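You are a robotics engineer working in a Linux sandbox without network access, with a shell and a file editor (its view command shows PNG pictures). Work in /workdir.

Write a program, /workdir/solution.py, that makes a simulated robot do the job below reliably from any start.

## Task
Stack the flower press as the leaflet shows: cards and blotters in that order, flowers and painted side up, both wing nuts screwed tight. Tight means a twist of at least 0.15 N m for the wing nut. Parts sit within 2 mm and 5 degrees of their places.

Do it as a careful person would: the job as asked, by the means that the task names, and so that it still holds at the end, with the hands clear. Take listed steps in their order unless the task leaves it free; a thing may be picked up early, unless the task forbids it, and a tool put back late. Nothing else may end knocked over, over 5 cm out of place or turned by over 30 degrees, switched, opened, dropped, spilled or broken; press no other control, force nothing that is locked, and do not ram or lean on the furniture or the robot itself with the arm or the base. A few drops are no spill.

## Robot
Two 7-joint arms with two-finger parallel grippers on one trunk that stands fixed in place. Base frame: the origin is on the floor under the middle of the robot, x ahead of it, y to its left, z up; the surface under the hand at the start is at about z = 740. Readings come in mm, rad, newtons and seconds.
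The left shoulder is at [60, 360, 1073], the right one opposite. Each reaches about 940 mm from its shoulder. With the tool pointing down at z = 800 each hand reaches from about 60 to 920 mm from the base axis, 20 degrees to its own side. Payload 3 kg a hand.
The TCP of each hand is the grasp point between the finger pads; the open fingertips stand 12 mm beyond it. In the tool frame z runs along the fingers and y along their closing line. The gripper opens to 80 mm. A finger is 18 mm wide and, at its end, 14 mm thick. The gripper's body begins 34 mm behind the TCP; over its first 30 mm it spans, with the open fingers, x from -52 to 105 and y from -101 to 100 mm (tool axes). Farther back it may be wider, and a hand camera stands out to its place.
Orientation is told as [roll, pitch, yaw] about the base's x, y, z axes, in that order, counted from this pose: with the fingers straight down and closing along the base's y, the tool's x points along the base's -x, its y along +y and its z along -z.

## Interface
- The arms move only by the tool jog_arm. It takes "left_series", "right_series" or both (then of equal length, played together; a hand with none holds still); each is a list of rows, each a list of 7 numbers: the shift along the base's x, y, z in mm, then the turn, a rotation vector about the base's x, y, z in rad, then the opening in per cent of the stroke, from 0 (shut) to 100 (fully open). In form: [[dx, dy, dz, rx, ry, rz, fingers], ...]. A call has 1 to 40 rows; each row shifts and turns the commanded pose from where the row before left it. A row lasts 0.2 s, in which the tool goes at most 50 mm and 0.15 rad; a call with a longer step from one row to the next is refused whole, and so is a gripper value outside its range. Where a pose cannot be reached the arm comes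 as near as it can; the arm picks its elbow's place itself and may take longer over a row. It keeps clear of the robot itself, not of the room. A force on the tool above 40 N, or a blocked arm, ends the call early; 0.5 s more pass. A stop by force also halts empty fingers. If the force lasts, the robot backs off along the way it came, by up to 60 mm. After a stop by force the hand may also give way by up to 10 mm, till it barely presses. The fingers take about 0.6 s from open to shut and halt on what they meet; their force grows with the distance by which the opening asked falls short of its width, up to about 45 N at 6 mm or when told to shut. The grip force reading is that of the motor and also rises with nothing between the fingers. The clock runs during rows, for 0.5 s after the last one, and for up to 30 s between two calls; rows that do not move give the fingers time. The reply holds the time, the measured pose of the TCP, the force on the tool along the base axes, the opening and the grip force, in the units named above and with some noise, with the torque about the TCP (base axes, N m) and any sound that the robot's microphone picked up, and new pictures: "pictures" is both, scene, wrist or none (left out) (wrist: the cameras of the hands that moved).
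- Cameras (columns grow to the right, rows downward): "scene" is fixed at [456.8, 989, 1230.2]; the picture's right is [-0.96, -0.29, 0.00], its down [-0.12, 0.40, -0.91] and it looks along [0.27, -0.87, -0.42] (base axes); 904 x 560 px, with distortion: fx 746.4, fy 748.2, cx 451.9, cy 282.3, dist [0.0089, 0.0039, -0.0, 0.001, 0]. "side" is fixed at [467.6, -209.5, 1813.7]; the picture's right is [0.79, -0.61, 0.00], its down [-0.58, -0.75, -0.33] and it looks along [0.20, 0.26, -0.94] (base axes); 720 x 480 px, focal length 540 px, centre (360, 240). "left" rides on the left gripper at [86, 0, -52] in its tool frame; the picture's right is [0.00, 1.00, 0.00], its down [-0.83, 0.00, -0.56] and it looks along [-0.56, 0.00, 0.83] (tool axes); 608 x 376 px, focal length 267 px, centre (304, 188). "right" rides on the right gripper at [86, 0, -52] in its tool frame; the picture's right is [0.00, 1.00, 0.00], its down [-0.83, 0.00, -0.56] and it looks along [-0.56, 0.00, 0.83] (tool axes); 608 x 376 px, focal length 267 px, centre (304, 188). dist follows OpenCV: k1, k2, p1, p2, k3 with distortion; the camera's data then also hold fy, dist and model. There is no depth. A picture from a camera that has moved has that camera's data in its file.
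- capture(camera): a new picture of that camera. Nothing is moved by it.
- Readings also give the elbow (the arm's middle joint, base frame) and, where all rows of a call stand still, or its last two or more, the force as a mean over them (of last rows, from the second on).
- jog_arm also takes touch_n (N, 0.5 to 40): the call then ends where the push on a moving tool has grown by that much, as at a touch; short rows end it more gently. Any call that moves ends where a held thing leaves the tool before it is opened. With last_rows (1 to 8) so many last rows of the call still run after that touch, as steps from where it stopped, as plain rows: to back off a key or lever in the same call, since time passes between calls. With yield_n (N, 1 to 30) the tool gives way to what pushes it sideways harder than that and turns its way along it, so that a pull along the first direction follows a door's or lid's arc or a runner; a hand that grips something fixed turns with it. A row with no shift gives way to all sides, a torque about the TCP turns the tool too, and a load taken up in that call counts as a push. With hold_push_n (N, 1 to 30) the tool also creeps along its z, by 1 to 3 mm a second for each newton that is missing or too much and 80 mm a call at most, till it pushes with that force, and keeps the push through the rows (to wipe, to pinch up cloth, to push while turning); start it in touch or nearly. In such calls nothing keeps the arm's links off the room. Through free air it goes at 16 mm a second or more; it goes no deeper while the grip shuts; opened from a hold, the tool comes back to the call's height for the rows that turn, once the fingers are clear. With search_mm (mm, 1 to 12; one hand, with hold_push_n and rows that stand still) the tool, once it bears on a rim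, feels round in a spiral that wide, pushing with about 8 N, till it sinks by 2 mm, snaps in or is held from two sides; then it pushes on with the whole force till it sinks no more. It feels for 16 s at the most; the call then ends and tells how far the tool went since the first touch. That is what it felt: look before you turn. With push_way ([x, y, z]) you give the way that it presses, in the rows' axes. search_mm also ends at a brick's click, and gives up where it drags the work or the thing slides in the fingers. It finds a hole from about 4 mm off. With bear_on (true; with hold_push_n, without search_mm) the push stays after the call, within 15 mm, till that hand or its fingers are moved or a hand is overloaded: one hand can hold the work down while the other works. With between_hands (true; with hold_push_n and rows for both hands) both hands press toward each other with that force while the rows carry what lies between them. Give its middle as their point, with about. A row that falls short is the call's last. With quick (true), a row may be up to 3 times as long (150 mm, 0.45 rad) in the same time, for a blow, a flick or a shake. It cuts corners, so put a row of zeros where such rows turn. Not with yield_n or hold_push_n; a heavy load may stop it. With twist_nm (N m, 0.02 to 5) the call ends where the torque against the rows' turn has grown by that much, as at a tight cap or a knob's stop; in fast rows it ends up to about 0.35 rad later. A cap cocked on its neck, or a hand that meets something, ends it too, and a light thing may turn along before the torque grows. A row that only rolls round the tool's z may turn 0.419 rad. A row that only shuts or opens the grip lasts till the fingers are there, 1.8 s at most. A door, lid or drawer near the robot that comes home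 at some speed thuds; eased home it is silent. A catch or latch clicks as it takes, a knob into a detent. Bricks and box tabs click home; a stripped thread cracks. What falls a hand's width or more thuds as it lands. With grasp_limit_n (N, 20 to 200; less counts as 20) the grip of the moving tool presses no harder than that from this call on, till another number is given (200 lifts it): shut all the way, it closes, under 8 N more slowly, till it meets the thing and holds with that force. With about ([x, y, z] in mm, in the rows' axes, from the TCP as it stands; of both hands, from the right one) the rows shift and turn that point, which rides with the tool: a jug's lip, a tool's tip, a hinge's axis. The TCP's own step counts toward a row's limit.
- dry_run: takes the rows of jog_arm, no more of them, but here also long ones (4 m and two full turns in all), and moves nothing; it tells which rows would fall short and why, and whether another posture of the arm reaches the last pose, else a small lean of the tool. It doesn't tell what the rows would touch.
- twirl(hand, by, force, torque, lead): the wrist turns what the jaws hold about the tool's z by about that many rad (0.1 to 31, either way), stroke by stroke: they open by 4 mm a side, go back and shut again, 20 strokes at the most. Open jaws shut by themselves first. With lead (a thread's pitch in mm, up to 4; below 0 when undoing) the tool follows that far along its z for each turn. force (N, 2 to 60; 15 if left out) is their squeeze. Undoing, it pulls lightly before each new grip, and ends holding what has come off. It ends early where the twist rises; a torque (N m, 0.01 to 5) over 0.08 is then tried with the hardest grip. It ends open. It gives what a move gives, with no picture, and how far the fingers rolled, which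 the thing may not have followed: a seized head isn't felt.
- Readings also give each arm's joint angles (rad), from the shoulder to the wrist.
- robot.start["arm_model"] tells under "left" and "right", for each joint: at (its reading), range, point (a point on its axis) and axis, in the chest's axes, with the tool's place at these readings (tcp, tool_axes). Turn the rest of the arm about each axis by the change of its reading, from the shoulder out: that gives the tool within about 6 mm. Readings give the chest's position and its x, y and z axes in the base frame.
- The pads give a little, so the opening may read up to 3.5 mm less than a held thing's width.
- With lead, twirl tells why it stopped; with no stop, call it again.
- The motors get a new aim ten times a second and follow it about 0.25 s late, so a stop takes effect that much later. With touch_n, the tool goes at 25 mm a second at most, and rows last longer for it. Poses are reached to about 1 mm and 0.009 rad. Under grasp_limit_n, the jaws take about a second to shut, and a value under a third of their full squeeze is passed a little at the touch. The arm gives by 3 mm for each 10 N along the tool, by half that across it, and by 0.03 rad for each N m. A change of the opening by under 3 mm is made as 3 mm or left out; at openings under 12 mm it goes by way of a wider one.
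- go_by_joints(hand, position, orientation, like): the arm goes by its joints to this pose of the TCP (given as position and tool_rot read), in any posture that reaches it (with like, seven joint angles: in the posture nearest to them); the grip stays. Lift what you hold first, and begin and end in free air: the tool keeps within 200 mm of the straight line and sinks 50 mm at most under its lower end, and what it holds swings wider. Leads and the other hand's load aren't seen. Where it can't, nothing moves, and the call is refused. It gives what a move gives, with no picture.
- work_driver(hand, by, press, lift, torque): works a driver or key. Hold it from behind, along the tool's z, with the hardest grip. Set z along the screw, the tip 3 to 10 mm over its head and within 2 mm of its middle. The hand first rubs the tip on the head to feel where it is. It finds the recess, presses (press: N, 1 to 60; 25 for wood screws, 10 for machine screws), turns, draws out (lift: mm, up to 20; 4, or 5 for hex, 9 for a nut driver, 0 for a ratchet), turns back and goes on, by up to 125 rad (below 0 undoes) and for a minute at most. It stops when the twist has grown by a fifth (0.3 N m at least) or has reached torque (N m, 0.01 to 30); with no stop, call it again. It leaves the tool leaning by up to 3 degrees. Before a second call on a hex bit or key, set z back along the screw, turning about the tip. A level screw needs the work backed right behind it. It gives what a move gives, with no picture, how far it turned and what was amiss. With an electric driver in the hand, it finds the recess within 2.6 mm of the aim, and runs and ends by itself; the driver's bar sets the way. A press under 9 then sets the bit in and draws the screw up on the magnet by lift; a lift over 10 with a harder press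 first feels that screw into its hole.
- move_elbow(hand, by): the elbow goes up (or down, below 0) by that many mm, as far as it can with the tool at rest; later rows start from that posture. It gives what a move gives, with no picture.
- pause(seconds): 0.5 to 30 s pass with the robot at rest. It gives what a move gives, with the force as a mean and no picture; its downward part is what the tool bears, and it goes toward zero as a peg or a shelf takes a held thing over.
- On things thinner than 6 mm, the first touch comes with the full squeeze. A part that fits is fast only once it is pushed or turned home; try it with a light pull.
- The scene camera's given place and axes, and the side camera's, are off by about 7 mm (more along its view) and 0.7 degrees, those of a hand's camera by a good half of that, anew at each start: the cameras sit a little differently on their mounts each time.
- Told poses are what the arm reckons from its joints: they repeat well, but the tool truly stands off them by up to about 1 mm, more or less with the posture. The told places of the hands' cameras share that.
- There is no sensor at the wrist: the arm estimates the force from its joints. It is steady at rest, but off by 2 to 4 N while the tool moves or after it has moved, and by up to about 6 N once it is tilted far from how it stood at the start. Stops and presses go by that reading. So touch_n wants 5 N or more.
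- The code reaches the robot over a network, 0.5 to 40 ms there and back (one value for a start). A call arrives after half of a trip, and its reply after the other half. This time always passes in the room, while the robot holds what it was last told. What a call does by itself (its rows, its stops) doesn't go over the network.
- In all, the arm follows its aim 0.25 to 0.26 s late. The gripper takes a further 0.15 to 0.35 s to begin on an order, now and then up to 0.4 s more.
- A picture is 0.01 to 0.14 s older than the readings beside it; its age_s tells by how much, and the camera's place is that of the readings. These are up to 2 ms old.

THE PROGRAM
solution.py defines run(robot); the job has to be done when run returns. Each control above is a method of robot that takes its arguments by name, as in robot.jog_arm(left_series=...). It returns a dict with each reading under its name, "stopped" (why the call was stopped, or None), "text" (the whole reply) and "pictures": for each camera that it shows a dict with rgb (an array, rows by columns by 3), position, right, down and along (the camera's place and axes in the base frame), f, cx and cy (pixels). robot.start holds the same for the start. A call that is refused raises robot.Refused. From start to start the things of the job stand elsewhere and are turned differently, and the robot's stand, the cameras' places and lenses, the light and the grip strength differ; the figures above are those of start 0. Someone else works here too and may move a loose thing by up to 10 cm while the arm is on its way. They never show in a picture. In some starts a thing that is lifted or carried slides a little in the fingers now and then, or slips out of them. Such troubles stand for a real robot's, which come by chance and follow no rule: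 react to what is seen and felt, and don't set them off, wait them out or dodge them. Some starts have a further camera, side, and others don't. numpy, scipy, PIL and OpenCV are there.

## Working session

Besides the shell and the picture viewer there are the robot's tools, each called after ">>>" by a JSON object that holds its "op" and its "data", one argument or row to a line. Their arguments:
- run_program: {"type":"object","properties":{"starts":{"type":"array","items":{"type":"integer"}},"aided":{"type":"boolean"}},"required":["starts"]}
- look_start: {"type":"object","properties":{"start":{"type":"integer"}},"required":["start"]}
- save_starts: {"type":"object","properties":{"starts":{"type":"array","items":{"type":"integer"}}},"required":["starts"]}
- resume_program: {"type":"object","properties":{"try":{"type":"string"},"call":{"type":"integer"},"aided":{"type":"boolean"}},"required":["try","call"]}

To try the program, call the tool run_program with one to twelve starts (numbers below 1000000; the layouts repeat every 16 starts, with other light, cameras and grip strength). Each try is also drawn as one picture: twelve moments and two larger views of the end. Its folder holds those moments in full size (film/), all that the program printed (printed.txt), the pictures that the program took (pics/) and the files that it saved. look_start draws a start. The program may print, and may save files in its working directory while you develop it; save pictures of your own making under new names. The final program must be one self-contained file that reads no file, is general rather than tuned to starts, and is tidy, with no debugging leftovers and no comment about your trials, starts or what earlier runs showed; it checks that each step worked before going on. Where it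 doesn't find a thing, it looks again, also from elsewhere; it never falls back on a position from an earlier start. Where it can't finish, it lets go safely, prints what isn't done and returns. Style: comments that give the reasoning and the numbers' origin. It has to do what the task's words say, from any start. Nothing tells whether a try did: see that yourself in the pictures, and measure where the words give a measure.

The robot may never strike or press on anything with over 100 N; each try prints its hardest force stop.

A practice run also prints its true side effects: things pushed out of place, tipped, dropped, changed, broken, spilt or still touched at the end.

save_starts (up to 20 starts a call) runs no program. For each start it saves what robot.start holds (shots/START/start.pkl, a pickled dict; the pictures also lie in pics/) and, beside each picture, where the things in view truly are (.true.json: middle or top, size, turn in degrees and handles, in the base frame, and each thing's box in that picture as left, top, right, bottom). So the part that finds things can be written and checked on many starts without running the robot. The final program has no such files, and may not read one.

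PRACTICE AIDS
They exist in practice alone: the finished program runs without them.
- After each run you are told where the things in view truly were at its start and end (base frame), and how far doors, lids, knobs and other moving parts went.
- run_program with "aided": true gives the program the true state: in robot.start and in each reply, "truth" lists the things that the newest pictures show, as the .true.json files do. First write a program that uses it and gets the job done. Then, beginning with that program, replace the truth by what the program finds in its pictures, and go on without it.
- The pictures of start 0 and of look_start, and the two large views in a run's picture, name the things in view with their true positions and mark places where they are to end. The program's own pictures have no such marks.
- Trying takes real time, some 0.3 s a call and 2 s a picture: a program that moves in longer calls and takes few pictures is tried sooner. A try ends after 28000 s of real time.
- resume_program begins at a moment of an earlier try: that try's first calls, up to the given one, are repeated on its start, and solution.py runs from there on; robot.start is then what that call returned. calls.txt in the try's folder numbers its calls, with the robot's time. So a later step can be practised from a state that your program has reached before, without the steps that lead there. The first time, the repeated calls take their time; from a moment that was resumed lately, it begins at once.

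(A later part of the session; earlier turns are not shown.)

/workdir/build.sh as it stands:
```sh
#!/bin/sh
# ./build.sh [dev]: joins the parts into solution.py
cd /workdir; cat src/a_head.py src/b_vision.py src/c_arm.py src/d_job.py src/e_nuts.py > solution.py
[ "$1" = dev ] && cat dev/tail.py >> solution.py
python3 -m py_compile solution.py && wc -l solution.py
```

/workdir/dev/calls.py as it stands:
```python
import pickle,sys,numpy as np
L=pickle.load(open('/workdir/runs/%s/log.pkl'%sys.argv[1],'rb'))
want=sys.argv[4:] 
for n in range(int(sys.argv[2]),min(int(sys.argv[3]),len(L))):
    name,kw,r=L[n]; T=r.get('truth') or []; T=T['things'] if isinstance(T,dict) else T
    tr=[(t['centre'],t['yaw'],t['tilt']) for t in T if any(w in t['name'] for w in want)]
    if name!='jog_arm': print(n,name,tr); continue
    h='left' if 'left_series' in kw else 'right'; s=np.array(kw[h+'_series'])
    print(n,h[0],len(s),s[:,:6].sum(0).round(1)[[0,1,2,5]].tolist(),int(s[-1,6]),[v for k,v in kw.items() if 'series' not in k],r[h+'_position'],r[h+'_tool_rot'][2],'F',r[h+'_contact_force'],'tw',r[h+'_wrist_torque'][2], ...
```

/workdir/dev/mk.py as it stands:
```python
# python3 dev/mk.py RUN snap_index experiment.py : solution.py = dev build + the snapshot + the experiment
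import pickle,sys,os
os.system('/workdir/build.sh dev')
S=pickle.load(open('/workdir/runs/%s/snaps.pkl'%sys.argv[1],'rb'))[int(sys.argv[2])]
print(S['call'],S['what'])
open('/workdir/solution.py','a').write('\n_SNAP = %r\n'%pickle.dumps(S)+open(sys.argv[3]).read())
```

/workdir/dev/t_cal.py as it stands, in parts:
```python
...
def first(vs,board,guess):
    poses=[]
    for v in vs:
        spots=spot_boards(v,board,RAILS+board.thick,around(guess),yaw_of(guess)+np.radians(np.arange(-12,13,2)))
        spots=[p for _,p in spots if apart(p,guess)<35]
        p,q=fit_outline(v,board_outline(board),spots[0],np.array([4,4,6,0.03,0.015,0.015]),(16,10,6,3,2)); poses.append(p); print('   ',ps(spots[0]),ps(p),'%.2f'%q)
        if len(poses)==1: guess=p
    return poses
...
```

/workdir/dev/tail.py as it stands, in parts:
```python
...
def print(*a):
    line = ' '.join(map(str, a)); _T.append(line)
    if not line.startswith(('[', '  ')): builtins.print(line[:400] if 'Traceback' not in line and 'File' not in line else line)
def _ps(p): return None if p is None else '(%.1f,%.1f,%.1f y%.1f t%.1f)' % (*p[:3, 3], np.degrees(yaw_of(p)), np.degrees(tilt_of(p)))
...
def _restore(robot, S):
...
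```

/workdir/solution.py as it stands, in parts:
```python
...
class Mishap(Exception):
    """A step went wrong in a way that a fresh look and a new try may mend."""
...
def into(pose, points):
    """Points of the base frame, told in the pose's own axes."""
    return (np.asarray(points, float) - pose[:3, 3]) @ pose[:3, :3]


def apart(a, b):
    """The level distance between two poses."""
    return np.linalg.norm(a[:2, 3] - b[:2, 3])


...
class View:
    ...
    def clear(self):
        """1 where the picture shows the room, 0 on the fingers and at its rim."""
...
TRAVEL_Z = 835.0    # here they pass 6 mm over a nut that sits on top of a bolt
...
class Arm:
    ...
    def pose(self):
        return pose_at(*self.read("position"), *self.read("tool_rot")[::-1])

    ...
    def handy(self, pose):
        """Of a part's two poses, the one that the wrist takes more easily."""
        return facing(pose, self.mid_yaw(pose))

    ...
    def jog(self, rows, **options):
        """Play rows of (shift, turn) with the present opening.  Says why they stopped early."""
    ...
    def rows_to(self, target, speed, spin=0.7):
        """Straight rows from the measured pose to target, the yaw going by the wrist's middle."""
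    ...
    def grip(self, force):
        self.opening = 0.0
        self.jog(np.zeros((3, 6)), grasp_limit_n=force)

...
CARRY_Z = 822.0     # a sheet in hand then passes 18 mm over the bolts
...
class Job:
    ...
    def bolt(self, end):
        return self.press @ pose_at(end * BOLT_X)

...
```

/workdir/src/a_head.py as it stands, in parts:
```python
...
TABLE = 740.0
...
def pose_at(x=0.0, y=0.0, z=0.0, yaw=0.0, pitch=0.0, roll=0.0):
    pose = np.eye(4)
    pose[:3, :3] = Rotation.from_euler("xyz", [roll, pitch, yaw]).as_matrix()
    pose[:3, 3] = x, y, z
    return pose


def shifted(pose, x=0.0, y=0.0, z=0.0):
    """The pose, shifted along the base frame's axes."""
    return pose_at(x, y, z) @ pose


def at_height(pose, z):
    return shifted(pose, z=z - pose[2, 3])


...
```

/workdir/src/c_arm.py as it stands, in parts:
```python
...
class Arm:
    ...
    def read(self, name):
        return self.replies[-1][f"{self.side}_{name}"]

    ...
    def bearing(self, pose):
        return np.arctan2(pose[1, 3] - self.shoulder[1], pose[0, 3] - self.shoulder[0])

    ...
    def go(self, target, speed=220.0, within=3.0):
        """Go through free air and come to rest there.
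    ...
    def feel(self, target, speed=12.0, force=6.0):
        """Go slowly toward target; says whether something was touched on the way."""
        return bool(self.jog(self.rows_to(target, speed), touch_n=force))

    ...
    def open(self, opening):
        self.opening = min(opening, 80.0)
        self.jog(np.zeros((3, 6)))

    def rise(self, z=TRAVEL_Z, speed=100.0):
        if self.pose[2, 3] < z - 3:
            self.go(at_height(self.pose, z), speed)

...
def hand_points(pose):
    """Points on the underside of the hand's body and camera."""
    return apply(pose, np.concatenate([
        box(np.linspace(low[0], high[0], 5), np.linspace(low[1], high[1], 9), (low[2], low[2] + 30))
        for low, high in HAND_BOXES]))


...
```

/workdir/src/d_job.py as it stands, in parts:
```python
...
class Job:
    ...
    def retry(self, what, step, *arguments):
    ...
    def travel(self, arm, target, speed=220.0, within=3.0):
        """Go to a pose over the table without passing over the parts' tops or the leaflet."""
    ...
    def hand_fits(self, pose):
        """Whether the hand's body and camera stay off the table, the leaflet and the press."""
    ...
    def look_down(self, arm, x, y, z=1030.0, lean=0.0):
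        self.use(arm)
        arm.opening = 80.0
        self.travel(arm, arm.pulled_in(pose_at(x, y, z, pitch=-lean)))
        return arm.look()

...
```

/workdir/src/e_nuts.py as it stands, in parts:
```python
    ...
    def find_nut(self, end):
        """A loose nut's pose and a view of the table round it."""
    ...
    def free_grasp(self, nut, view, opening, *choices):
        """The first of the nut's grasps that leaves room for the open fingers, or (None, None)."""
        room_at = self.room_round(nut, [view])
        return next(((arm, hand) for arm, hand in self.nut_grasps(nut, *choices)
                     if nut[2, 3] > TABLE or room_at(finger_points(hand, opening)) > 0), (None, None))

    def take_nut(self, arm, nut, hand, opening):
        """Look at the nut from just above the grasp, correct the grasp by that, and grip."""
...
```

>>> {"op": "run_program", "data": {
  "starts": [16,17,18,22,25,29],
  "aided": true
}}

```text
start 16: the program ran to its end; ended at 895 s after 536 calls; force stops 0; side effects: none; picture: runs/024_start16/film.png
truly, at the start (base frame, mm): press base middle [632.0, 134.0, 768.0], turned -67.0 degrees; press card middle [595.0, 379.0, 756.0], turned -79.0 degrees; pansy blotter middle [713.0, -140.0, 755.0], turned -84.0 degrees; press card middle [679.0, 398.0, 756.0], turned -78.0 degrees; fern blotter middle [541.0, -152.0, 755.0], turned -85.0 degrees; press card middle [763.0, 417.0, 756.0], turned -77.0 degrees; daisy blotter middle [627.0, -146.0, 755.0], turned -87.0 degrees; press card middle [847.0, 435.0, 756.0], turned -76.0 degrees; top board middle [799.0, -133.0, 759.0], turned -86.0 degrees; wing nut middle [737.0, 40.0, 750.0], turned 9.0 degrees; wing nut middle [788.0, 106.0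, 750.0], turned -30.0 degrees; drying rest middle [670.0, -143.0, 747.0], turned -86.0 degrees; drying rest middle [721.0, 407.0, 747.0], turned -77.0 degrees
truly, at the end (base frame, mm): press base middle [636.0, 136.0, 768.0], turned -64.0 degrees; press card middle [637.0, 137.0, 754.0], turned -64.0 degrees; pansy blotter middle [637.0, 136.0, 757.0], turned -63.0 degrees; press card middle [636.0, 135.0, 761.0], turned -63.0 degrees; fern blotter middle [636.0, 136.0, 764.0], turned -63.0 degrees; press card middle [636.0, 137.0, 768.0], turned -64.0 degrees; daisy blotter middle [636.0, 135.0, 771.0], turned -64.0 degrees; press card middle [636.0, 137.0, 775.0], turned -64.0 degrees; top board middle [636.0, 136.0, 782.0], turned -64.0 degrees; wing nut middle [673.0, 63.0, 797.0], turned -144.0 degrees; wing nut middle [600.0, 209.0, 797.0], turned 43.0 degrees; drying rest middle [721.0, 407.0, 747.0], turned -77.0 degrees
The press is stacked and both wing nuts are tight.
END t=895 calls=537

start 17: the program ran to its end; ended at 881 s after 525 calls; force stops 0; side effects: none; picture: runs/024_start17/film.png
truly, at the start (base frame, mm): press base middle [572.0, 36.0, 768.0], turned 58.0 degrees; press card middle [511.0, 277.0, 756.0], turned -97.0 degrees; pansy blotter middle [659.0, -284.0, 755.0], turned -91.0 degrees; press card middle [597.0, 269.0, 756.0], turned -96.0 degrees; fern blotter middle [487.0, -276.0, 755.0], turned -92.0 degrees; press card middle [682.0, 260.0, 756.0], turned -95.0 degrees; daisy blotter middle [573.0, -280.0, 755.0], turned -94.0 degrees; press card middle [768.0, 252.0, 756.0], turned -94.0 degrees; top board middle [745.0, -288.0, 759.0], turned -93.0 degrees; wing nut middle [659.0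, -126.0, 750.0], turned 10.0 degrees; wing nut middle [734.0, -1.0, 750.0], turned -102.0 degrees; drying rest middle [640.0, 265.0, 747.0], turned -96.0 degrees; drying rest middle [616.0, -282.0, 747.0], turned -93.0 degrees; leaflet middle [946.0, 13.0, 873.0], turned -97.0 degrees
truly, at the end (base frame, mm): press base middle [566.0, 39.0, 768.0], turned 54.0 degrees; press card middle [566.0, 39.0, 754.0], turned -126.0 degrees; pansy blotter middle [566.0, 39.0, 757.0], turned -126.0 degrees; press card middle [566.0, 39.0, 761.0], turned -126.0 degrees; fern blotter middle [566.0, 39.0, 764.0], turned -126.0 degrees; press card middle [566.0, 39.0, 768.0], turned -126.0 degrees; daisy blotter middle [566.0, 39.0, 771.0], turned -126.0 degrees; press card middle [566.0, 39.0, 775.0], turned -126.0 degrees; top board middle [567.0, 39.0, 782.0], turned -126.0 degrees; wing nut middle [518.0, -27.0, 797.0], turned 84.0 degrees; wing nut middle [615.0, 105.0, 797.0], turned -96.0 degrees; drying rest middle [616.0, -282.0, 747.0], turned -93.0 degrees; drying rest middle [640.0, 265.0, 747.0], turned -96.0 degrees
Trying again to screw a wing nut on: the nut is not where it was.
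The press is stacked and both wing nuts are tight.
END t=881 calls=526

start 18: the program ran to its end; ended at 858 s after 502 calls; force stops 0; side effects: none; picture: runs/024_start18/film.png
truly, at the start (base frame, mm): press base middle [707.0, 98.0, 768.0], turned 11.0 degrees; press card middle [516.0, 374.0, 756.0], turned -85.0 degrees; pansy blotter middle [689.0, -137.0, 755.0], turned -100.0 degrees; press card middle [602.0, 384.0, 756.0], turned -84.0 degrees; fern blotter middle [520.0, -103.0, 755.0], turned -101.0 degrees; press card middle [687.0, 394.0, 756.0], turned -83.0 degrees; daisy blotter middle [605.0, -120.0, 755.0], turned -103.0 degrees; press card middle [773.0, 404.0, 756.0], turned -82.0 degrees; top board middle [773.0, -154.0, 759.0], turned -102.0 degrees; wing nut middle [662.0, 237.0, 750.0], turned 176.0 degrees; wing nut middle [539.0, 154.0, 750.0], turned 93.0 degrees; drying rest middle [647.0, -129.0, 747.0], turned -102.0 degrees; drying rest middle [645.0, 389.0, 747.0], turned -83.0 degrees
truly, at the end (base frame, mm): press base middle [675.0, 85.0, 768.0], turned 16.0 degrees; press card middle [675.0, 85.0, 754.0], turned 16.0 degrees; pansy blotter middle [675.0, 84.0, 757.0], turned -164.0 degrees; press card middle [675.0, 85.0, 761.0], turned 16.0 degrees; fern blotter middle [675.0, 85.0, 764.0], turned -164.0 degrees; press card middle [675.0, 85.0, 768.0], turned 16.0 degrees; daisy blotter middle [674.0, 84.0, 771.0], turned -163.0 degrees; press card middle [674.0, 85.0, 775.0], turned 16.0 degrees; top board middle [675.0, 84.0, 782.0], turned -164.0 degrees; wing nut middle [754.0, 107.0, 797.0], turned -138.0 degrees; wing nut middle [596.0, 62.0, 797.0], turned -146.0 degrees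; drying rest middle [645.0, 389.0, 747.0], turned -83.0 degrees
The press is stacked and both wing nuts are tight.
END t=858 calls=503

start 22: the program ran to its end; ended at 862 s after 521 calls; force stops 1, the hardest at 40 N; side effects: none; picture: runs/024_start22/film.png
truly, at the start (base frame, mm): press base middle [556.0, 189.0, 768.0], turned -78.0 degrees; press card middle [530.0, 418.0, 756.0], turned -81.0 degrees; pansy blotter middle [766.0, -108.0, 755.0], turned -90.0 degrees; press card middle [615.0, 433.0, 756.0], turned -80.0 degrees; fern blotter middle [594.0, -103.0, 755.0], turned -91.0 degrees; press card middle [699.0, 449.0, 756.0], turned -79.0 degrees; daisy blotter middle [680.0, -106.0, 755.0], turned -93.0 degrees; press card middle [784.0, 465.0, 756.0], turned -78.0 degrees; top board middle [852.0, -111.0, 759.0], turned -92.0 degrees; wing nut middle [702.0, 295.0, 750.0], turned -141.0 degrees; wing nut middle [693.0, 159.0, 750.0], turned -120.0 degrees; drying rest middle [723.0, -107.0, 747.0], turned -92.0 degrees; drying rest middle [657.0, 441.0, 747.0], turned -79.0 degrees
truly, at the end (base frame, mm): press base middle [556.0, 189.0, 768.0], turned -77.0 degrees; press card middle [556.0, 190.0, 754.0], turned -77.0 degrees; pansy blotter middle [555.0, 190.0, 757.0], turned -77.0 degrees; press card middle [555.0, 188.0, 761.0], turned -77.0 degrees; fern blotter middle [556.0, 190.0, 764.0], turned -77.0 degrees; press card middle [556.0, 190.0, 768.0], turned -77.0 degrees; daisy blotter middle [556.0, 190.0, 771.0], turned -77.0 degrees; press card middle [555.0, 189.0, 775.0], turned -77.0 degrees; top board middle [555.0, 190.0, 782.0], turned -77.0 degrees; wing nut middle [537.0, 269.0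, 797.0], turned -143.0 degrees; wing nut middle [574.0, 109.0, 797.0], turned 29.0 degrees; drying rest middle [657.0, 441.0, 747.0], turned -79.0 degrees
The press is stacked and both wing nuts are tight.
END t=862 calls=522

start 25: the program ran to its end; ended at 903 s after 527 calls; force stops 0; side effects: none; picture: runs/024_start25/film.png
truly, at the start (base frame, mm): press base middle [644.0, 153.0, 768.0], turned 20.0 degrees; press card middle [529.0, 371.0, 756.0], turned -96.0 degrees; pansy blotter middle [699.0, -153.0, 755.0], turned -86.0 degrees; press card middle [615.0, 365.0, 756.0], turned -95.0 degrees; fern blotter middle [527.0, -160.0, 755.0], turned -86.0 degrees; press card middle [700.0, 358.0, 756.0], turned -94.0 degrees; daisy blotter middle [613.0, -156.0, 755.0], turned -88.0 degrees; press card middle [786.0, 352.0, 756.0], turned -93.0 degrees; top board middle [785.0, -149.0, 759.0], turned -87.0 degrees; wing nut middle [791.0, 120.0, 750.0], turned 180.0 degrees; wing nut middle [654.0, -18.0, 750.0], turned -128.0 degrees; drying rest middle [656.0, -155.0, 747.0], turned -87.0 degrees; drying rest middle [657.0, 362.0, 747.0], turned -94.0 degrees
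truly, at the end (base frame, mm): press base middle [623.0, 147.0, 768.0], turned 27.0 degrees; press card middle [623.0, 147.0, 754.0], turned 27.0 degrees; pansy blotter middle [624.0, 146.0, 757.0], turned -153.0 degrees; press card middle [624.0, 148.0, 761.0], turned 27.0 degrees; fern blotter middle [623.0, 148.0, 764.0], turned -153.0 degrees; press card middle [623.0, 147.0, 768.0], turned 27.0 degrees; daisy blotter middle [624.0, 147.0, 771.0], turned -153.0 degrees; press card middle [623.0, 146.0, 775.0], turned 27.0 degrees; top board middle [623.0, 147.0, 782.0], turned -153.0 degrees; wing nut middle [696.0, 184.0, 797.0], turned -140.0 degrees; wing nut middle [550.0, 110.0, 797.0], turned -72.0 degrees; drying rest middle [657.0, 362.0, 747.0], turned -94.0 degrees
The press is stacked and both wing nuts are tight.
END t=902 calls=528

start 29: the program ran to its end; ended at 898 s after 533 calls; force stops 0; side effects: none; picture: runs/024_start29/film.png
truly, at the start (base frame, mm): press base middle [547.0, 71.0, 768.0], turned -128.0 degrees; press card middle [508.0, 315.0, 756.0], turned -102.0 degrees; pansy blotter middle [796.0, -225.0, 755.0], turned -97.0 degrees; press card middle [593.0, 300.0, 756.0], turned -101.0 degrees; fern blotter middle [625.0, -200.0, 755.0], turned -97.0 degrees; press card middle [677.0, 285.0, 756.0], turned -100.0 degrees; daisy blotter middle [710.0, -213.0, 755.0], turned -99.0 degrees; press card middle [762.0, 269.0, 756.0], turned -99.0 degrees; top board middle [881.0, -237.0, 759.0], turned -98.0 degrees; wing nut middle [693.0, 13.0, 750.0], turned -117.0 degrees; wing nut middle [729.0, -68.0, 750.0], turned 101.0 degrees; drying rest middle [635.0, 292.0, 747.0], turned -100.0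 degrees; drying rest middle [753.0, -219.0, 747.0], turned -98.0 degrees; leaflet middle [960.0, 136.0, 873.0], turned -90.0 degrees
truly, at the end (base frame, mm): press base middle [547.0, 72.0, 768.0], turned -125.0 degrees; press card middle [547.0, 72.0, 754.0], turned -125.0 degrees; pansy blotter middle [546.0, 71.0, 757.0], turned -125.0 degrees; press card middle [547.0, 72.0, 761.0], turned -125.0 degrees; fern blotter middle [547.0, 72.0, 764.0], turned -125.0 degrees; press card middle [547.0, 72.0, 768.0], turned -125.0 degrees; daisy blotter middle [546.0, 72.0, 771.0], turned -125.0 degrees; press card middle [547.0, 72.0, 775.0], turned -125.0 degrees; top board middle [547.0, 72.0, 782.0], turned -125.0 degrees; wing nut middle [594.0, 138.0, 797.0], turned 30.0 degrees; wing nut middle [499.0, 5.0, 797.0], turned 92.0 degrees; drying rest middle [635.0, 292.0, 747.0], turned -100.0 degrees
Trying again to screw a wing nut on: it slipped out of the fingers.
The press is stacked and both wing nuts are tight.
END t=898 calls=534
```

```bash
cd /workdir; python3 - <<'EOF'
import pickle,glob
for f in sorted(glob.glob('runs/0[12]*/log.pkl')):
    try: L=pickle.load(open(f,'rb'))
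    except Exception: continue
    for n,l in enumerate(L):
        if len(l)!=3 or not isinstance(l[2],dict): break
        name,kw,r=l
        s=r.get('stopped')
        if s and 'left the tool' in s:
            h='left' if 'left_series' in kw else 'right'
            print(f.split('/')[1],n,s[:60],len(kw[h+'_series']),L[n-1][2].get(h+'_position'),r[h+'_position'],L[n-1][2].get(h+'_grip_width'))
EOF
grep -B4 -A8 slipped runs/024_start29/trace.txt | cut -c1-120
```

```text
015_start12 120 stopped in row 4 (right hand): the held thing left the tool; 13 [518.2, -16.6, 822.2] [539.0, 29.4, 822.6] 53.3
015_start12 269 stopped in row 14 (left hand): the held thing left the tool; 17 [651.8, 345.9, 835.7] [697.0, 245.9, 835.0] 11.2
015_start7 112 stopped in row 5 (left hand): the held thing left the tool;  6 [562.1, 190.3, 764.6] [561.6, 190.8, 817.3] 53.5
017_start4 41 stopped in row 4 (left hand): the held thing left the tool;  4 [702.7, 130.9, 756.9] [702.8, 131.1, 781.7] 59.8
021_start10 44 stopped in row 4 (left hand): the held thing left the tool;  4 [716.8, 77.3, 757.6] [716.9, 76.4, 781.6] 59.9
021_start12 46 stopped in row 4 (left hand): the held thing left the tool;  4 [636.3, 174.4, 757.9] [636.3, 174.4, 781.9] 59.8
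021_start12 244 stopped in row 4 (left hand): the held thing left the tool;  7 [741.7, 29.2, 760.8] [741.5, 29.3, 796.4] 55.8
024_start29 386 stopped in row 5 (right hand): the held thing left the tool; 12 [729.5, -69.7, 835.7] [616.1, -17.5, 835.3] 11.2
[372 t608] measure_stack left top board (548.3,70.7,786.4 y-127.3 t0.0)
[375 t615] measure_nut (729.9,-69.5,740.0 y101.6 t0.0) q0.77
[375 t615] measure_nut (663.1,-253.9,740.0 y-12.5 t0.0) q0.53
  take_nut 0.79 0.0
Trying again to screw a wing nut on: it slipped out of the fingers.
[390 t638] measure_stack left top board (548.0,71.0,786.4 y-127.1 t0.0)
[392 t640] measure_nut (498.5,5.6,792.4 y-172.1 t0.0) q0.00
  on bolt [ 0.   0.  -4.6] 0.00 turned 0.0
[395 t647] measure_nut (656.0,-36.7,740.0 y107.6 t0.0) q0.82
  take_nut 0.79 0.4
  nut try 0 0 sunk 4.6
  stroke 1.00 [498.8   4.6 809. ] [-0.7 -2.8  5. ] 
[418 t680] measure_nut (499.5,4.7,791.9 y120.3 t0.0) q0.88
```

```bash
cd /workdir/dev && python3 calls.py 015_start12 268 276 nut | cut -c1-220; python3 calls.py 024_start29 385 390 nut | cut -c1-220; cat nutlib.py | head -40
```

```text
268 l 8 [0.0, 0.0, 78.8, 0.0] 0 [] [651.8, 345.9, 835.7] -0.938 F [-0.6, -0.5, -0.8] tw -0.03 w 11.2  ([653, 345, 830], -54, 0), ([893, 97, 750], -33, 0)
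269 l 17 [53.8, -119.6, -0.7, 2.2] 0 [] [697.0, 245.9, 835.0] 0.915 F [-1.9, 2.0, 3.5] tw 0.07 w 0.0 stopped in row 14  ([694, 257, 750], 49, 0), ([893, 97, 750], -33, 0)
270 l 3 [0.0, 0.0, 0.0, 0.0] 17 [] [697.1, 246.0, 835.2] 0.913 F [-2.2, 2.6, 2.3] tw -0.07 w 14.0  ([694, 257, 750], 49, 0), ([893, 97, 750], -33, 0)
271 l 8 [-105.2, -81.4, -0.2, -0.9] 87 [] [592.1, 164.8, 835.3] 0.037 F [1.1, 1.0, 1.1] tw -0.04 w 69.8  ([694, 257, 750], 49, 0), ([893, 97, 750], -33, 0)
272 capture [([694.0, 257.0, 750.0], 49.0, 0), ([893.0, 97.0, 750.0], -33.0, 0)]
273 l 15 [81.1, -44.5, -0.3, -1.9] 75 [] [673.1, 119.8, 834.9] -1.87 F [-1.2, 2.0, -1.0] tw -0.03 w 59.8  ([694, 257, 750], 49, 0), ([893, 97, 750], -33, 0)
274 capture [([694.0, 257.0, 750.0], 49.0, 0), ([893.0, 97.0, 750.0], -33.0, 0)]
275 l 15 [43.9, 126.1, 95.1, 1.9] 100 [] [716.4, 246.1, 930.6] 0.002 F [-1.9, 2.9, 0.5] tw -0.02 w 79.6  ([694, 257, 750], 49, 0), ([893, 97, 750], -33, 0)
385 r 8 [0.0, 0.0, 78.3, 0.0] 0 [] [729.5, -69.7, 835.7] 1.77 F [-0.2, 0.8, -0.1] tw 0.03 w 11.2  ([598, 136, 797], 28, 0), ([729, -69, 829], 101, 0)
386 r 12 [-273.1, 125.8, -0.7, 0.5] 0 [] [616.1, -17.5, 835.3] 1.979 F [0.2, 0.5, 0.0] tw 0.05 w 0.0 stopped in row 5 ( ([598, 136, 797], 28, 0), ([655, -35, 750], 106, 0)
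387 r 3 [0.0, 0.0, 0.0, 0.0] 17 [] [616.0, -17.3, 835.2] 1.979 F [0.2, 0.7, 0.0] tw 0.03 w 13.9  ([598, 136, 797], 28, 0), ([655, -35, 750], 106, 0)
388 r 13 [-186.0, -462.7, 144.8, -0.4] 17 [] [429.8, -480.8, 980.2] 1.569 F [0.4, 0.2, -1.1] tw -0.04 w 13.9  ([598, 136, 797], 28, 0), ([655, -35, 750], 106, 0)
389 l 12 [120.6, -407.5, -144.8, -0.7] 87 [] [551.3, 73.5, 835.0] -2.221 F [0.9, -0.4, -0.6] tw -0.03 w 70.0  ([598, 136, 797], 28, 0), ([655, -35, 750], 106, 0)
def rep(b,h,tag):
    l=b.last
    t=l['truth']['things'] if isinstance(l['truth'],dict) else l['truth']
    f=lambda v:','.join(str(x) for x in v)
    print(tag,'t=%.0f'%l['time_s'],f(l[h+'_position']),l[h+'_tool_rot'][2],'F',f(l[h+'_contact_force']),'Tz',l[h+'_wrist_torque'][2],'w',l[h+'_grip_width'],'g',l[h+'_grasp_force'],'|',(l['stopped'] or '').split('): ')[-1][:50],' '.join('%s %s y%d t%d'%(x['name'][-4:],f([int(c) for c in x['centre']]),x['yaw'],x['tilt']) for x in t if x['name'] in('press base','wing nut') and abs(x['centre'][0]-560)<60), ' '.join(x for x in l['text'].split(']]')[-1].split('\n') if not x.startswith('stopped'))[:200])
def roll(b,h,ang,step=0.14,dz=0,**kw):
    n=int(np.ceil(abs(ang)/step))
    b.last=b.r.jog_arm(**{h+'_series':[[0,0,dz/n,0,0,ang/n,b.grip[h]]]*n},**kw); b.cmd[h]=b.pose(h)
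```

```bash
cd /workdir && cat > dev/x2.py <<'EOF'

def _nut(robot):
    T = robot.log[-1][2]['truth']; T = T['things'] if isinstance(T, dict) else T
    return [t for t in T if 'nut' in t['name'] and t['centre'][2] < 780]
def _run(robot):
    S = pickle.loads(_SNAP); j = _restore(robot, S)
    nut, view = j.find_nut(-1); arm = j.right
    _, hand = j.free_grasp(nut, view, 42, [arm], (90,))
    j.take_nut(arm, nut, hand, 42.0); print('width', arm.width)
    spot = pose_at(690, -40)
    def tip(lean, side, floor=12):
        hand = pose_at(*spot[:2, 3], 0, arm.bearing(spot) + side * np.pi / 2, np.radians(lean))
        hand = shifted(hand, z=TABLE + floor - hand_points(hand)[:, 2].min())
        arm.rise(speed=60)
        j.travel(arm, at_height(hand, 880), 150)
        print('joints', arm.read('joint angles'), arm.read('elbow'), j.hand_fits(hand))
        arm.go(shifted(hand, z=25), 80); t = arm.feel(hand, speed=20)
        print('at', t, _ps(arm.pose), _nut(robot))
        robot.capture(camera='scene')
        arm.open(50); arm.rise(880); print('fell', lean, _nut(robot))
    tip(75, 1)
    for lean in (75, 68, 82):
        t = _nut(robot)[0]; v = j.look_down(arm, t['centre'][0] - 10, t['centre'][1], 945); print(_nut(robot))
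        break
EOF
python3 dev/mk.py 024_start29 -1 dev/x2.py
```

```text
1619 solution.py
370 screw a wing nut on
```

>>> {"op": "resume_program", "data": {
  "try": "024_start29",
  "call": 370,
  "aided": true
}}

```text
start 29: the program ran to its end; ended at 625 s after 16 calls; force stops 0; side effects: none; picture: runs/025_start29/film.png
truly, at the start (base frame, mm): press base middle [547.0, 71.0, 768.0], turned -128.0 degrees; press card middle [508.0, 315.0, 756.0], turned -102.0 degrees; pansy blotter middle [796.0, -225.0, 755.0], turned -97.0 degrees; press card middle [593.0, 300.0, 756.0], turned -101.0 degrees; fern blotter middle [625.0, -200.0, 755.0], turned -97.0 degrees; press card middle [677.0, 285.0, 756.0], turned -100.0 degrees; daisy blotter middle [710.0, -213.0, 755.0], turned -99.0 degrees; press card middle [762.0, 269.0, 756.0], turned -99.0 degrees; top board middle [881.0, -237.0, 759.0], turned -98.0 degrees; wing nut middle [693.0, 13.0, 750.0], turned -117.0 degrees; wing nut middle [729.0, -68.0, 750.0], turned 101.0 degrees; drying rest middle [635.0, 292.0, 747.0], turned -100.0 degrees; drying rest middle [753.0, -219.0, 747.0], turned -98.0 degrees; leaflet middle [960.0, 136.0, 873.0], turned -90.0 degrees
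truly, at the end (base frame, mm): press base middle [548.0, 71.0, 768.0], turned -127.0 degrees; press card middle [549.0, 72.0, 754.0], turned -127.0 degrees; pansy blotter middle [548.0, 71.0, 757.0], turned -127.0 degrees; press card middle [548.0, 71.0, 761.0], turned -127.0 degrees; fern blotter middle [548.0, 71.0, 764.0], turned -127.0 degrees; press card middle [548.0, 72.0, 768.0], turned -127.0 degrees; daisy blotter middle [548.0, 72.0, 771.0], turned -127.0 degrees; press card middle [548.0, 71.0, 775.0], turned -127.0 degrees; top board middle [549.0, 71.0, 782.0], turned -127.0 degrees; wing nut middle [598.0, 136.0, 797.0], turned 28.0 degrees; wing nut middle [713.0, -41.0, 750.0], turned 130.0 degrees; drying rest middle [753.0, -219.0, 747.0], turned -98.0 degrees; leaflet middle [960.0, 136.0, 873.0], turned -90.0 degrees; drying rest middle [635.0, 292.0, 747.0], turned -100.0 degrees
width 33.3
Traceback (most recent call last):
  File "solution.py", line 1615, in run
    try: _run(_R)
         ~~~~^^^^
  File "solution.py", line 1642, in _run
    tip(75, 1)
    ~~~^^^^^^^
  File "solution.py", line 1636, in tip
    j.travel(arm, at_height(hand, 880), 150)
    ~~~~~~~~^^^^^^^^^^^^^^^^^^^^^^^^^^^^^^^^
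  File "solution.py", line 860, in travel
    arm.go(target, speed, within)
    ~~~~~~^^^^^^^^^^^^^^^^^^^^^^^
  File "solution.py", line 723, in go
    stopped = self.jog(np.r_[self.rows_to(target, speed), np.zeros((1, 6))])
  File "solution.py", line 693, in jog
    raise Mishap("it slipped out of the fingers")
<run_path>.Mishap: it slipped out of the fingers

END t=625 calls=17
```

```bash
cd /workdir && python3 - <<'EOF'
s=open('dev/x2.py').read()
s=s.replace('''    nut, view = j.find_nut(-1); arm = j.right
    _, hand = j.free_grasp(nut, view, 42, [arm], (90,))
    j.take_nut(arm, nut, hand, 42.0); print('width', arm.width)
''','''    arm = j.right
''').replace('''    tip(75, 1)
''','''    def first():
        nut, view = j.find_nut(-1)
        _, hand = j.free_grasp(nut, view, 42, [arm], (90,))
        j.take_nut(arm, nut, hand, 42.0); print('width', arm.width)
        try: tip(75, 1)
        except Mishap: print(_nut(robot)); raise
    j.retry('x', first)
''')
open('dev/x2.py','w').write(s)
EOF
python3 dev/mk.py 024_start29 -1 dev/x2.py
```

```text
1619 solution.py
370 screw a wing nut on
```

>>> {"op": "resume_program", "data": {
  "try": "024_start29",
  "call": 370,
  "aided": true
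}}

```text
start 29: the program ran to its end; ended at 640 s after 23 calls; force stops 0; side effects: none; picture: runs/026_start29/film.png
truly, at the start (base frame, mm): press base middle [547.0, 71.0, 768.0], turned -128.0 degrees; press card middle [508.0, 315.0, 756.0], turned -102.0 degrees; pansy blotter middle [796.0, -225.0, 755.0], turned -97.0 degrees; press card middle [593.0, 300.0, 756.0], turned -101.0 degrees; fern blotter middle [625.0, -200.0, 755.0], turned -97.0 degrees; press card middle [677.0, 285.0, 756.0], turned -100.0 degrees; daisy blotter middle [710.0, -213.0, 755.0], turned -99.0 degrees; press card middle [762.0, 269.0, 756.0], turned -99.0 degrees; top board middle [881.0, -237.0, 759.0], turned -98.0 degrees; wing nut middle [693.0, 13.0, 750.0], turned -117.0 degrees; wing nut middle [729.0, -68.0, 750.0], turned 101.0 degrees; drying rest middle [635.0, 292.0, 747.0], turned -100.0 degrees; drying rest middle [753.0, -219.0, 747.0], turned -98.0 degrees; leaflet middle [960.0, 136.0, 873.0], turned -90.0 degrees
truly, at the end (base frame, mm): press base middle [548.0, 71.0, 768.0], turned -127.0 degrees; press card middle [549.0, 72.0, 754.0], turned -127.0 degrees; pansy blotter middle [548.0, 71.0, 757.0], turned -127.0 degrees; press card middle [548.0, 71.0, 761.0], turned -127.0 degrees; fern blotter middle [548.0, 71.0, 764.0], turned -127.0 degrees; press card middle [548.0, 72.0, 768.0], turned -127.0 degrees; daisy blotter middle [548.0, 72.0, 771.0], turned -127.0 degrees; press card middle [548.0, 71.0, 775.0], turned -127.0 degrees; top board middle [549.0, 71.0, 782.0], turned -127.0 degrees; wing nut middle [598.0, 136.0, 797.0], turned 28.0 degrees; wing nut middle [678.0, -14.0, 746.0], turned -160.0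 degrees; drying rest middle [753.0, -219.0, 747.0], turned -98.0 degrees; leaflet middle [960.0, 136.0, 873.0], turned -90.0 degrees; drying rest middle [635.0, 292.0, 747.0], turned -100.0 degrees
width 33.3
joints [1.232, 1.215, -0.791, 1.246, -0.522, 1.321, -1.068] [220.0, -81.1, 1129.0] False
at False (690.1,-38.9,797.1 y117.0 t74.9) []
fell 75 [{'name': 'wing nut', 'centre': [678.0, -14.0, 746.0], 'size': [34.0, 18.0, 20.0], 'yaw': -160.0, 'tilt': 109, 'foot_top_z': [733.0, 759.0]}]
END t=640 calls=24
```

```bash
cd /workdir && ls runs/026_start29/pics; python3 - <<'EOF'
import cv2,glob,numpy as np
f=sorted(glob.glob('/workdir/runs/026_start29/pics/*.png'))
a=cv2.imread([x for x in f if 'scene' in x][-1]); b=cv2.imread(f[-1])
b=cv2.resize(b[40:180,230:380],None,fx=4,fy=4,interpolation=cv2.INTER_CUBIC)
cv2.imwrite('/tmp/a.png',np.hstack([a,b]))
EOF
```

```text
417_left.json
417_left.png
418_right.json
418_right.png
421_right.json
421_right.png
424_right.json
424_right.png
435_scene.json
435_scene.png
439_right.json
439_right.png
```

View /tmp/a.png

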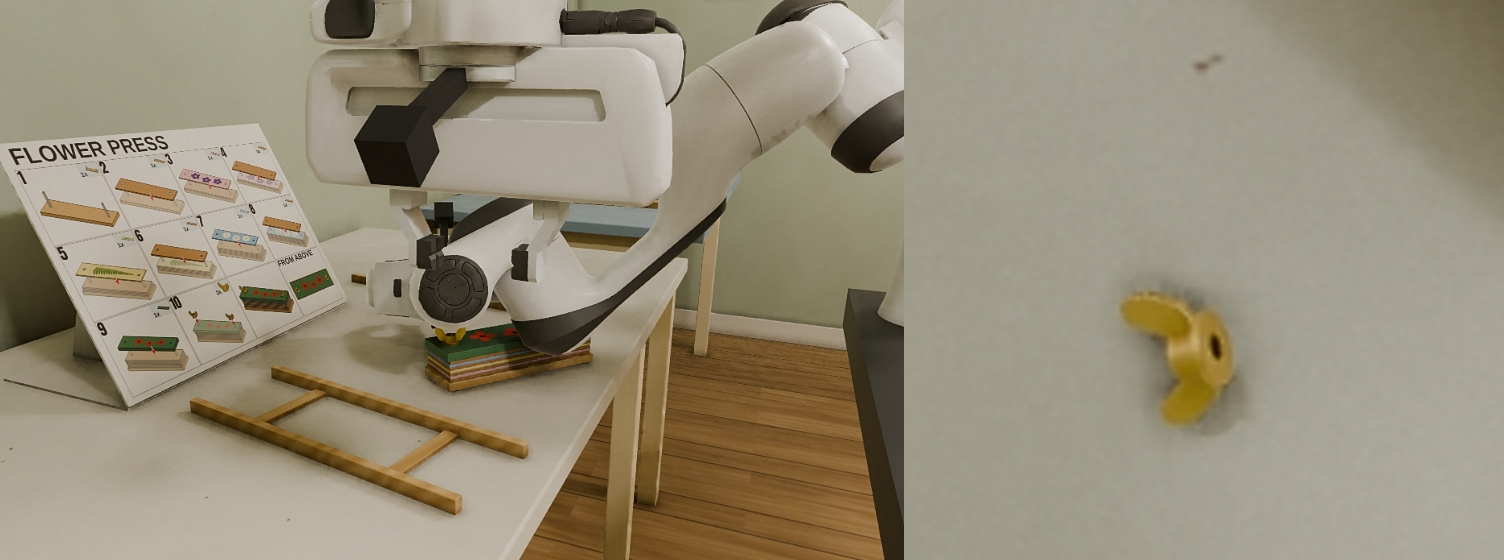

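```bash
cd /workdir && cat > dev/events.py <<'EOF'
import pickle,glob,sys,numpy as np
for f in sorted(sum([glob.glob('/workdir/runs/%s*/log.pkl'%a) for a in sys.argv[1:]],[])):
    L=pickle.load(open(f,'rb')); prev=None; out=[]
    for n,(name,kw,r) in enumerate(L):
        T=r.get('truth') or []; T=T['things'] if isinstance(T,dict) else T
        if name=='jog_arm' and prev is not None and [t['name'] for t in T]==[t['name'] for t in prev]:
            h='left' if 'left_series' in kw else 'right'; p=np.array(r[h+'_position']); closed=kw[h+'_series'][-1][-1]==0
            for a,b in zip(prev,T):
                d=np.linalg.norm(np.subtract(a['centre'],b['centre']))
                if d>8 and (not closed or np.linalg.norm(p-b['centre'])>130) and 'leaf' not in a['name'] and not (a['centre'][2]-b['centre'][2]>4 and d<30): out.append((n,a['name'],a['centre'],b['centre'],a['yaw'],b['yaw'],b['tilt'],p.round().tolist()))
        prev=T
    for o in out: print(f.split('/')[-2],*o)
EOF
python3 dev/events.py 015 017 020 021 024 | sed 's/\.0//g' | head -40
```

```text
015_start0 32 drying rest [670, -143, 747] [721, 407, 747] -86 -77 0 [622, 147, 835]
015_start0 32 drying rest [721, 407, 747] [670, -143, 747] -77 -86 0 [622, 147, 835]
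015_start0 185 press card [847, 435, 756] [817, 427, 756] -76 -76 0 [851, 434, 765]
015_start0 317 press base [633, 133, 768] [658, 145, 769] -67 -50 0 [601, 206, 799]
015_start0 317 press card [634, 133, 754] [658, 144, 754] -67 -50 0 [601, 206, 799]
015_start0 317 pansy blotter [634, 133, 757] [658, 145, 757] -67 -50 0 [601, 206, 799]
015_start0 317 press card [634, 133, 761] [659, 145, 761] -68 -51 0 [601, 206, 799]
015_start0 317 fern blotter [633, 132, 764] [658, 144, 764] -67 -50 0 [601, 206, 799]
015_start0 317 press card [634, 134, 768] [658, 145, 768] -67 -50 0 [601, 206, 799]
015_start0 317 daisy blotter [633, 134, 771] [658, 146, 771] -68 -51 0 [601, 206, 799]
015_start0 317 press card [633, 133, 775] [659, 144, 775] -67 -50 1 [601, 206, 799]
015_start0 317 top board [634, 134, 782] [659, 145, 782] -67 -50 1 [601, 206, 799]
015_start0 330 press base [656, 147, 768] [681, 201, 768] -50 -7 0 [604, 209, 799]
015_start0 330 press card [656, 147, 754] [681, 201, 754] -49 -6 0 [604, 209, 799]
015_start0 330 pansy blotter [656, 148, 757] [681, 201, 757] -49 -6 0 [604, 209, 799]
015_start0 330 press card [656, 148, 761] [681, 202, 761] -49 -7 0 [604, 209, 799]
015_start0 330 fern blotter [656, 147, 764] [682, 201, 764] -49 -6 0 [604, 209, 799]
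015_start0 330 press card [655, 148, 768] [680, 201, 768] -49 -6 0 [604, 209, 799]
015_start0 330 daisy blotter [655, 148, 771] [680, 201, 771] -49 -6 0 [604, 209, 799]
015_start0 330 press card [655, 148, 775] [680, 201, 775] -49 -6 0 [604, 209, 799]
015_start0 330 top board [656, 149, 782] [680, 201, 782] -49 -6 0 [604, 209, 799]
015_start0 377 drying rest [670, -143, 747] [721, 407, 747] -86 -77 0 [780, 254, 836]
015_start0 377 drying rest [721, 407, 747] [670, -143, 747] -77 -86 0 [780, 254, 836]
015_start0 463 press base [684, 205, 768] [682, 164, 768] -11 14 0 [765, 195, 798]
015_start0 463 press card [685, 205, 754] [683, 163, 754] -11 14 0 [765, 195, 798]
015_start0 463 pansy blotter [685, 205, 757] [683, 163, 757] -11 14 0 [765, 195, 798]
015_start0 463 press card [685, 205, 761] [683, 164, 761] -11 14 0 [765, 195, 798]
015_start0 463 fern blotter [685, 204, 764] [683, 163, 764] -11 14 0 [765, 195, 798]
015_start0 463 press card [685, 205, 768] [683, 163, 768] -11 14 0 [765, 195, 798]
015_start0 463 daisy blotter [685, 205, 771] [683, 163, 771] -11 14 0 [765, 195, 798]
015_start0 463 press card [685, 204, 775] [683, 163, 775] -11 14 0 [765, 195, 798]
015_start0 463 top board [685, 204, 782] [683, 163, 781] -11 14 0 [765, 195, 798]
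015_start0 463 wing nut [604, 220, 797] [602, 144, 797] 94 118 0 [765, 195, 798]
015_start0 492 drying rest [721, 407, 747] [670, -143, 747] -77 -86 0 [746, 125, 835]
015_start0 492 drying rest [670, -143, 747] [721, 407, 747] -86 -77 0 [746, 125, 835]
015_start0 506 press base [681, 160, 768] [712, 106, 768] 9 45 0 [762, 168, 798]
015_start0 506 press card [681, 160, 754] [713, 106, 754] 9 45 0 [762, 168, 798]
015_start0 506 pansy blotter [681, 160, 757] [713, 106, 757] 9 45 0 [762, 168, 798]
015_start0 506 press card [682, 160, 761] [713, 107, 761] 9 45 0 [762, 168, 798]
015_start0 506 fern blotter [682, 159, 764] [714, 106, 764] 9 45 0 [762, 168, 798]Traceback (most recent call last):
  File "/workdir/dev/events.py", line 12, in <module>
    for o in out: print(f.split('/')[-2],*o)
                  ~~~~~^^^^^^^^^^^^^^^^^^^^^
BrokenPipeError: [Errno 32] Broken pipe
```

```bash
cd /workdir && python3 - <<'EOF'
s=open('dev/events.py').read()
s=s.replace("and 'leaf' not in a['name']","and 'leaf' not in a['name'] and 'rest' not in a['name'] and kw[h+'_series'][-1][-1]>0 and p[2]>800 and not any(o[0]==n for o in out) and d<150")
open('dev/events.py','w').write(s)
EOF
python3 dev/events.py 015 017 020 021 024 | sed 's/\.0//g' | head -24
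```

```text
(no output)
```

```bash
cd /workdir/dev && python3 calls.py 020_start14 390 399 nut | cut -c1-200;  grep -B5 -A4 "not where" ../runs/024_start17/trace.txt | cut -c1-100
```

```text
390 r 13 [104.1, 462.6, -35.5, -1.6] 100 [] [535.2, -16.6, 944.6] -0.005 F [0.2, -0.2, 2.1] tw 0.03 w 79.6  ([548, -16, 750], -92, 0), ([644, 165, 797], 35, 0)
391 capture [([548.0, -16.0, 750.0], -92.0, 0), ([644.0, 165.0, 797.0], 35.0, 0)]
392 r 13 [12.2, 0.6, -109.6, 1.5] 75 [] [547.7, -17.0, 834.9] 1.534 F [-0.6, 0.3, 1.8] tw 0.01 w 59.8  ([548, -16, 750], -92, 0), ([644, 165, 797], 35, 0)
393 r 3 [-0.3, 1.0, -41.9, -0.0] 75 [] [547.1, -15.6, 793.6] 1.534 F [-1.6, 1.0, 2.0] tw 0.1 w 59.8  ([494, -4, 750], -90, 0), ([644, 165, 797], 35, 0)
394 capture [([494.0, -4.0, 750.0], -90.0, 0), ([644.0, 165.0, 797.0], 35.0, 0)]
395 r 3 [0.0, 0.0, 0.0, 0.0] 92 [] [547.0, -15.6, 793.6] 1.534 F [-1.7, 1.1, 2.0] tw 0.09 w 73.8  ([494, -4, 750], -90, 0), ([644, 165, 797], 35, 0)
396 r 4 [0.0, 0.0, 41.4, 0.0] 92 [] [547.4, -15.6, 835.2] 1.534 F [-1.0, 0.2, 1.3] tw 0.0 w 73.8  ([494, -4, 750], -90, 0), ([644, 165, 797], 35, 0)
397 r 13 [-117.4, -464.4, 144.8, 0.0] 92 [] [429.1, -480.7, 979.9] 1.576 F [-1.9, 1.4, 1.4] tw 0.11 w 73.8  ([494, -4, 750], -90, 0), ([644, 165, 797], 35, 0)
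398 l 13 [119.6, -315.0, -145.3, 1.6] 87 [] [549.7, 165.3, 834.7] -0.005 F [-0.9, -1.3, -0.8] tw 0.01 w 69.6  ([494, -4, 750], -90, 0), ([644, 165, 797], 35, 0)
[376 t617] STEP screw a wing nut on
[378 t618] measure_stack right top board (567.7,40.1,786.4 y54.5 t0.0)
[380 t619] measure_stack right top board (567.5,40.0,786.4 y54.5 t0.0)
[382 t622] measure_nut (660.1,-125.6,740.0 y11.0 t0.0) q0.78
  take_nut 0.00 0.0
Trying again to screw a wing nut on: the nut is not where it was.
[389 t630] measure_stack right top board (567.8,40.0,786.4 y54.3 t0.0)
[391 t632] measure_nut (738.4,-65.3,740.0 y1.4 t0.0) q0.79
  take_nut 0.85 0.7
  nut try 0 0 sunk 5.4
```

```bash
cd /workdir && cat > dev/x3.py <<'EOF'

import random
_done = set()
def _tr(name):
    T = _R.log[-1][2].get('truth') or []; T = T['things'] if isinstance(T, dict) else T
    p = _R.log[-1][2]
    return T
def _drop(j, arm, target, key):
    if key in _done: return
    _done.add(key)
    f = _rnd.uniform(0.15, 1.0); rows = arm.rows_to(target, 150)
    arm.jog(rows[:max(1, round(f * len(rows)))]); w = arm.width
    arm.open(w + 12); arm.jog(np.zeros((3, 6))); arm.grip(20); _R.capture(camera='scene')
    T = [t for t in _tr('') if key[0] in t['name']]
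    t = min(T, key=lambda t: np.hypot(*(np.array(t['centre'][:2]) - arm.pose[:2, 3])) + 500 * (t['centre'][2] < j.stack_top and apart(pose_at(*t['centre']), j.press) < 3), default=None)
    print('DROP', len(_R.log) - 1, key[0], 'f%.2f' % f, t and (t['centre'], t['yaw'], t['tilt'], 'off press', into(j.press, t['centre'])[:2].round().tolist()))
    raise Mishap('it slipped out of the fingers')
_thread, _start_nut = Job.thread, Job.start_nut
def _t(j, arm, board):
    _drop(j, arm, at_height(arm.handy(j.press) @ np.linalg.inv(j.held), CARRY_Z), (board.name, len(j.stack))); return _thread(j, arm, board)
def _s(j, arm, end):
    arm.rise(speed=60); _drop(j, arm, pose_at(*j.bolt(end)[:2, 3], TRAVEL_Z, arm.bearing(j.bolt(end)) + np.pi / 2), ('nut', end)); return _start_nut(j, arm, end)
Job.thread, Job.start_nut = _t, _s
def _quick(j, arm, nut): arm.rise()
Job.screw_down = _quick
_run0 = _run
def _run(robot):
    global _rnd
    _rnd = random.Random(str(robot.start['left_position']) + _SEED); _done.clear(); _run0(robot)
EOF
./build.sh dev; echo "_SEED='a'" >> solution.py; cat dev/x3.py >> solution.py
```

```text
1619 solution.py
```

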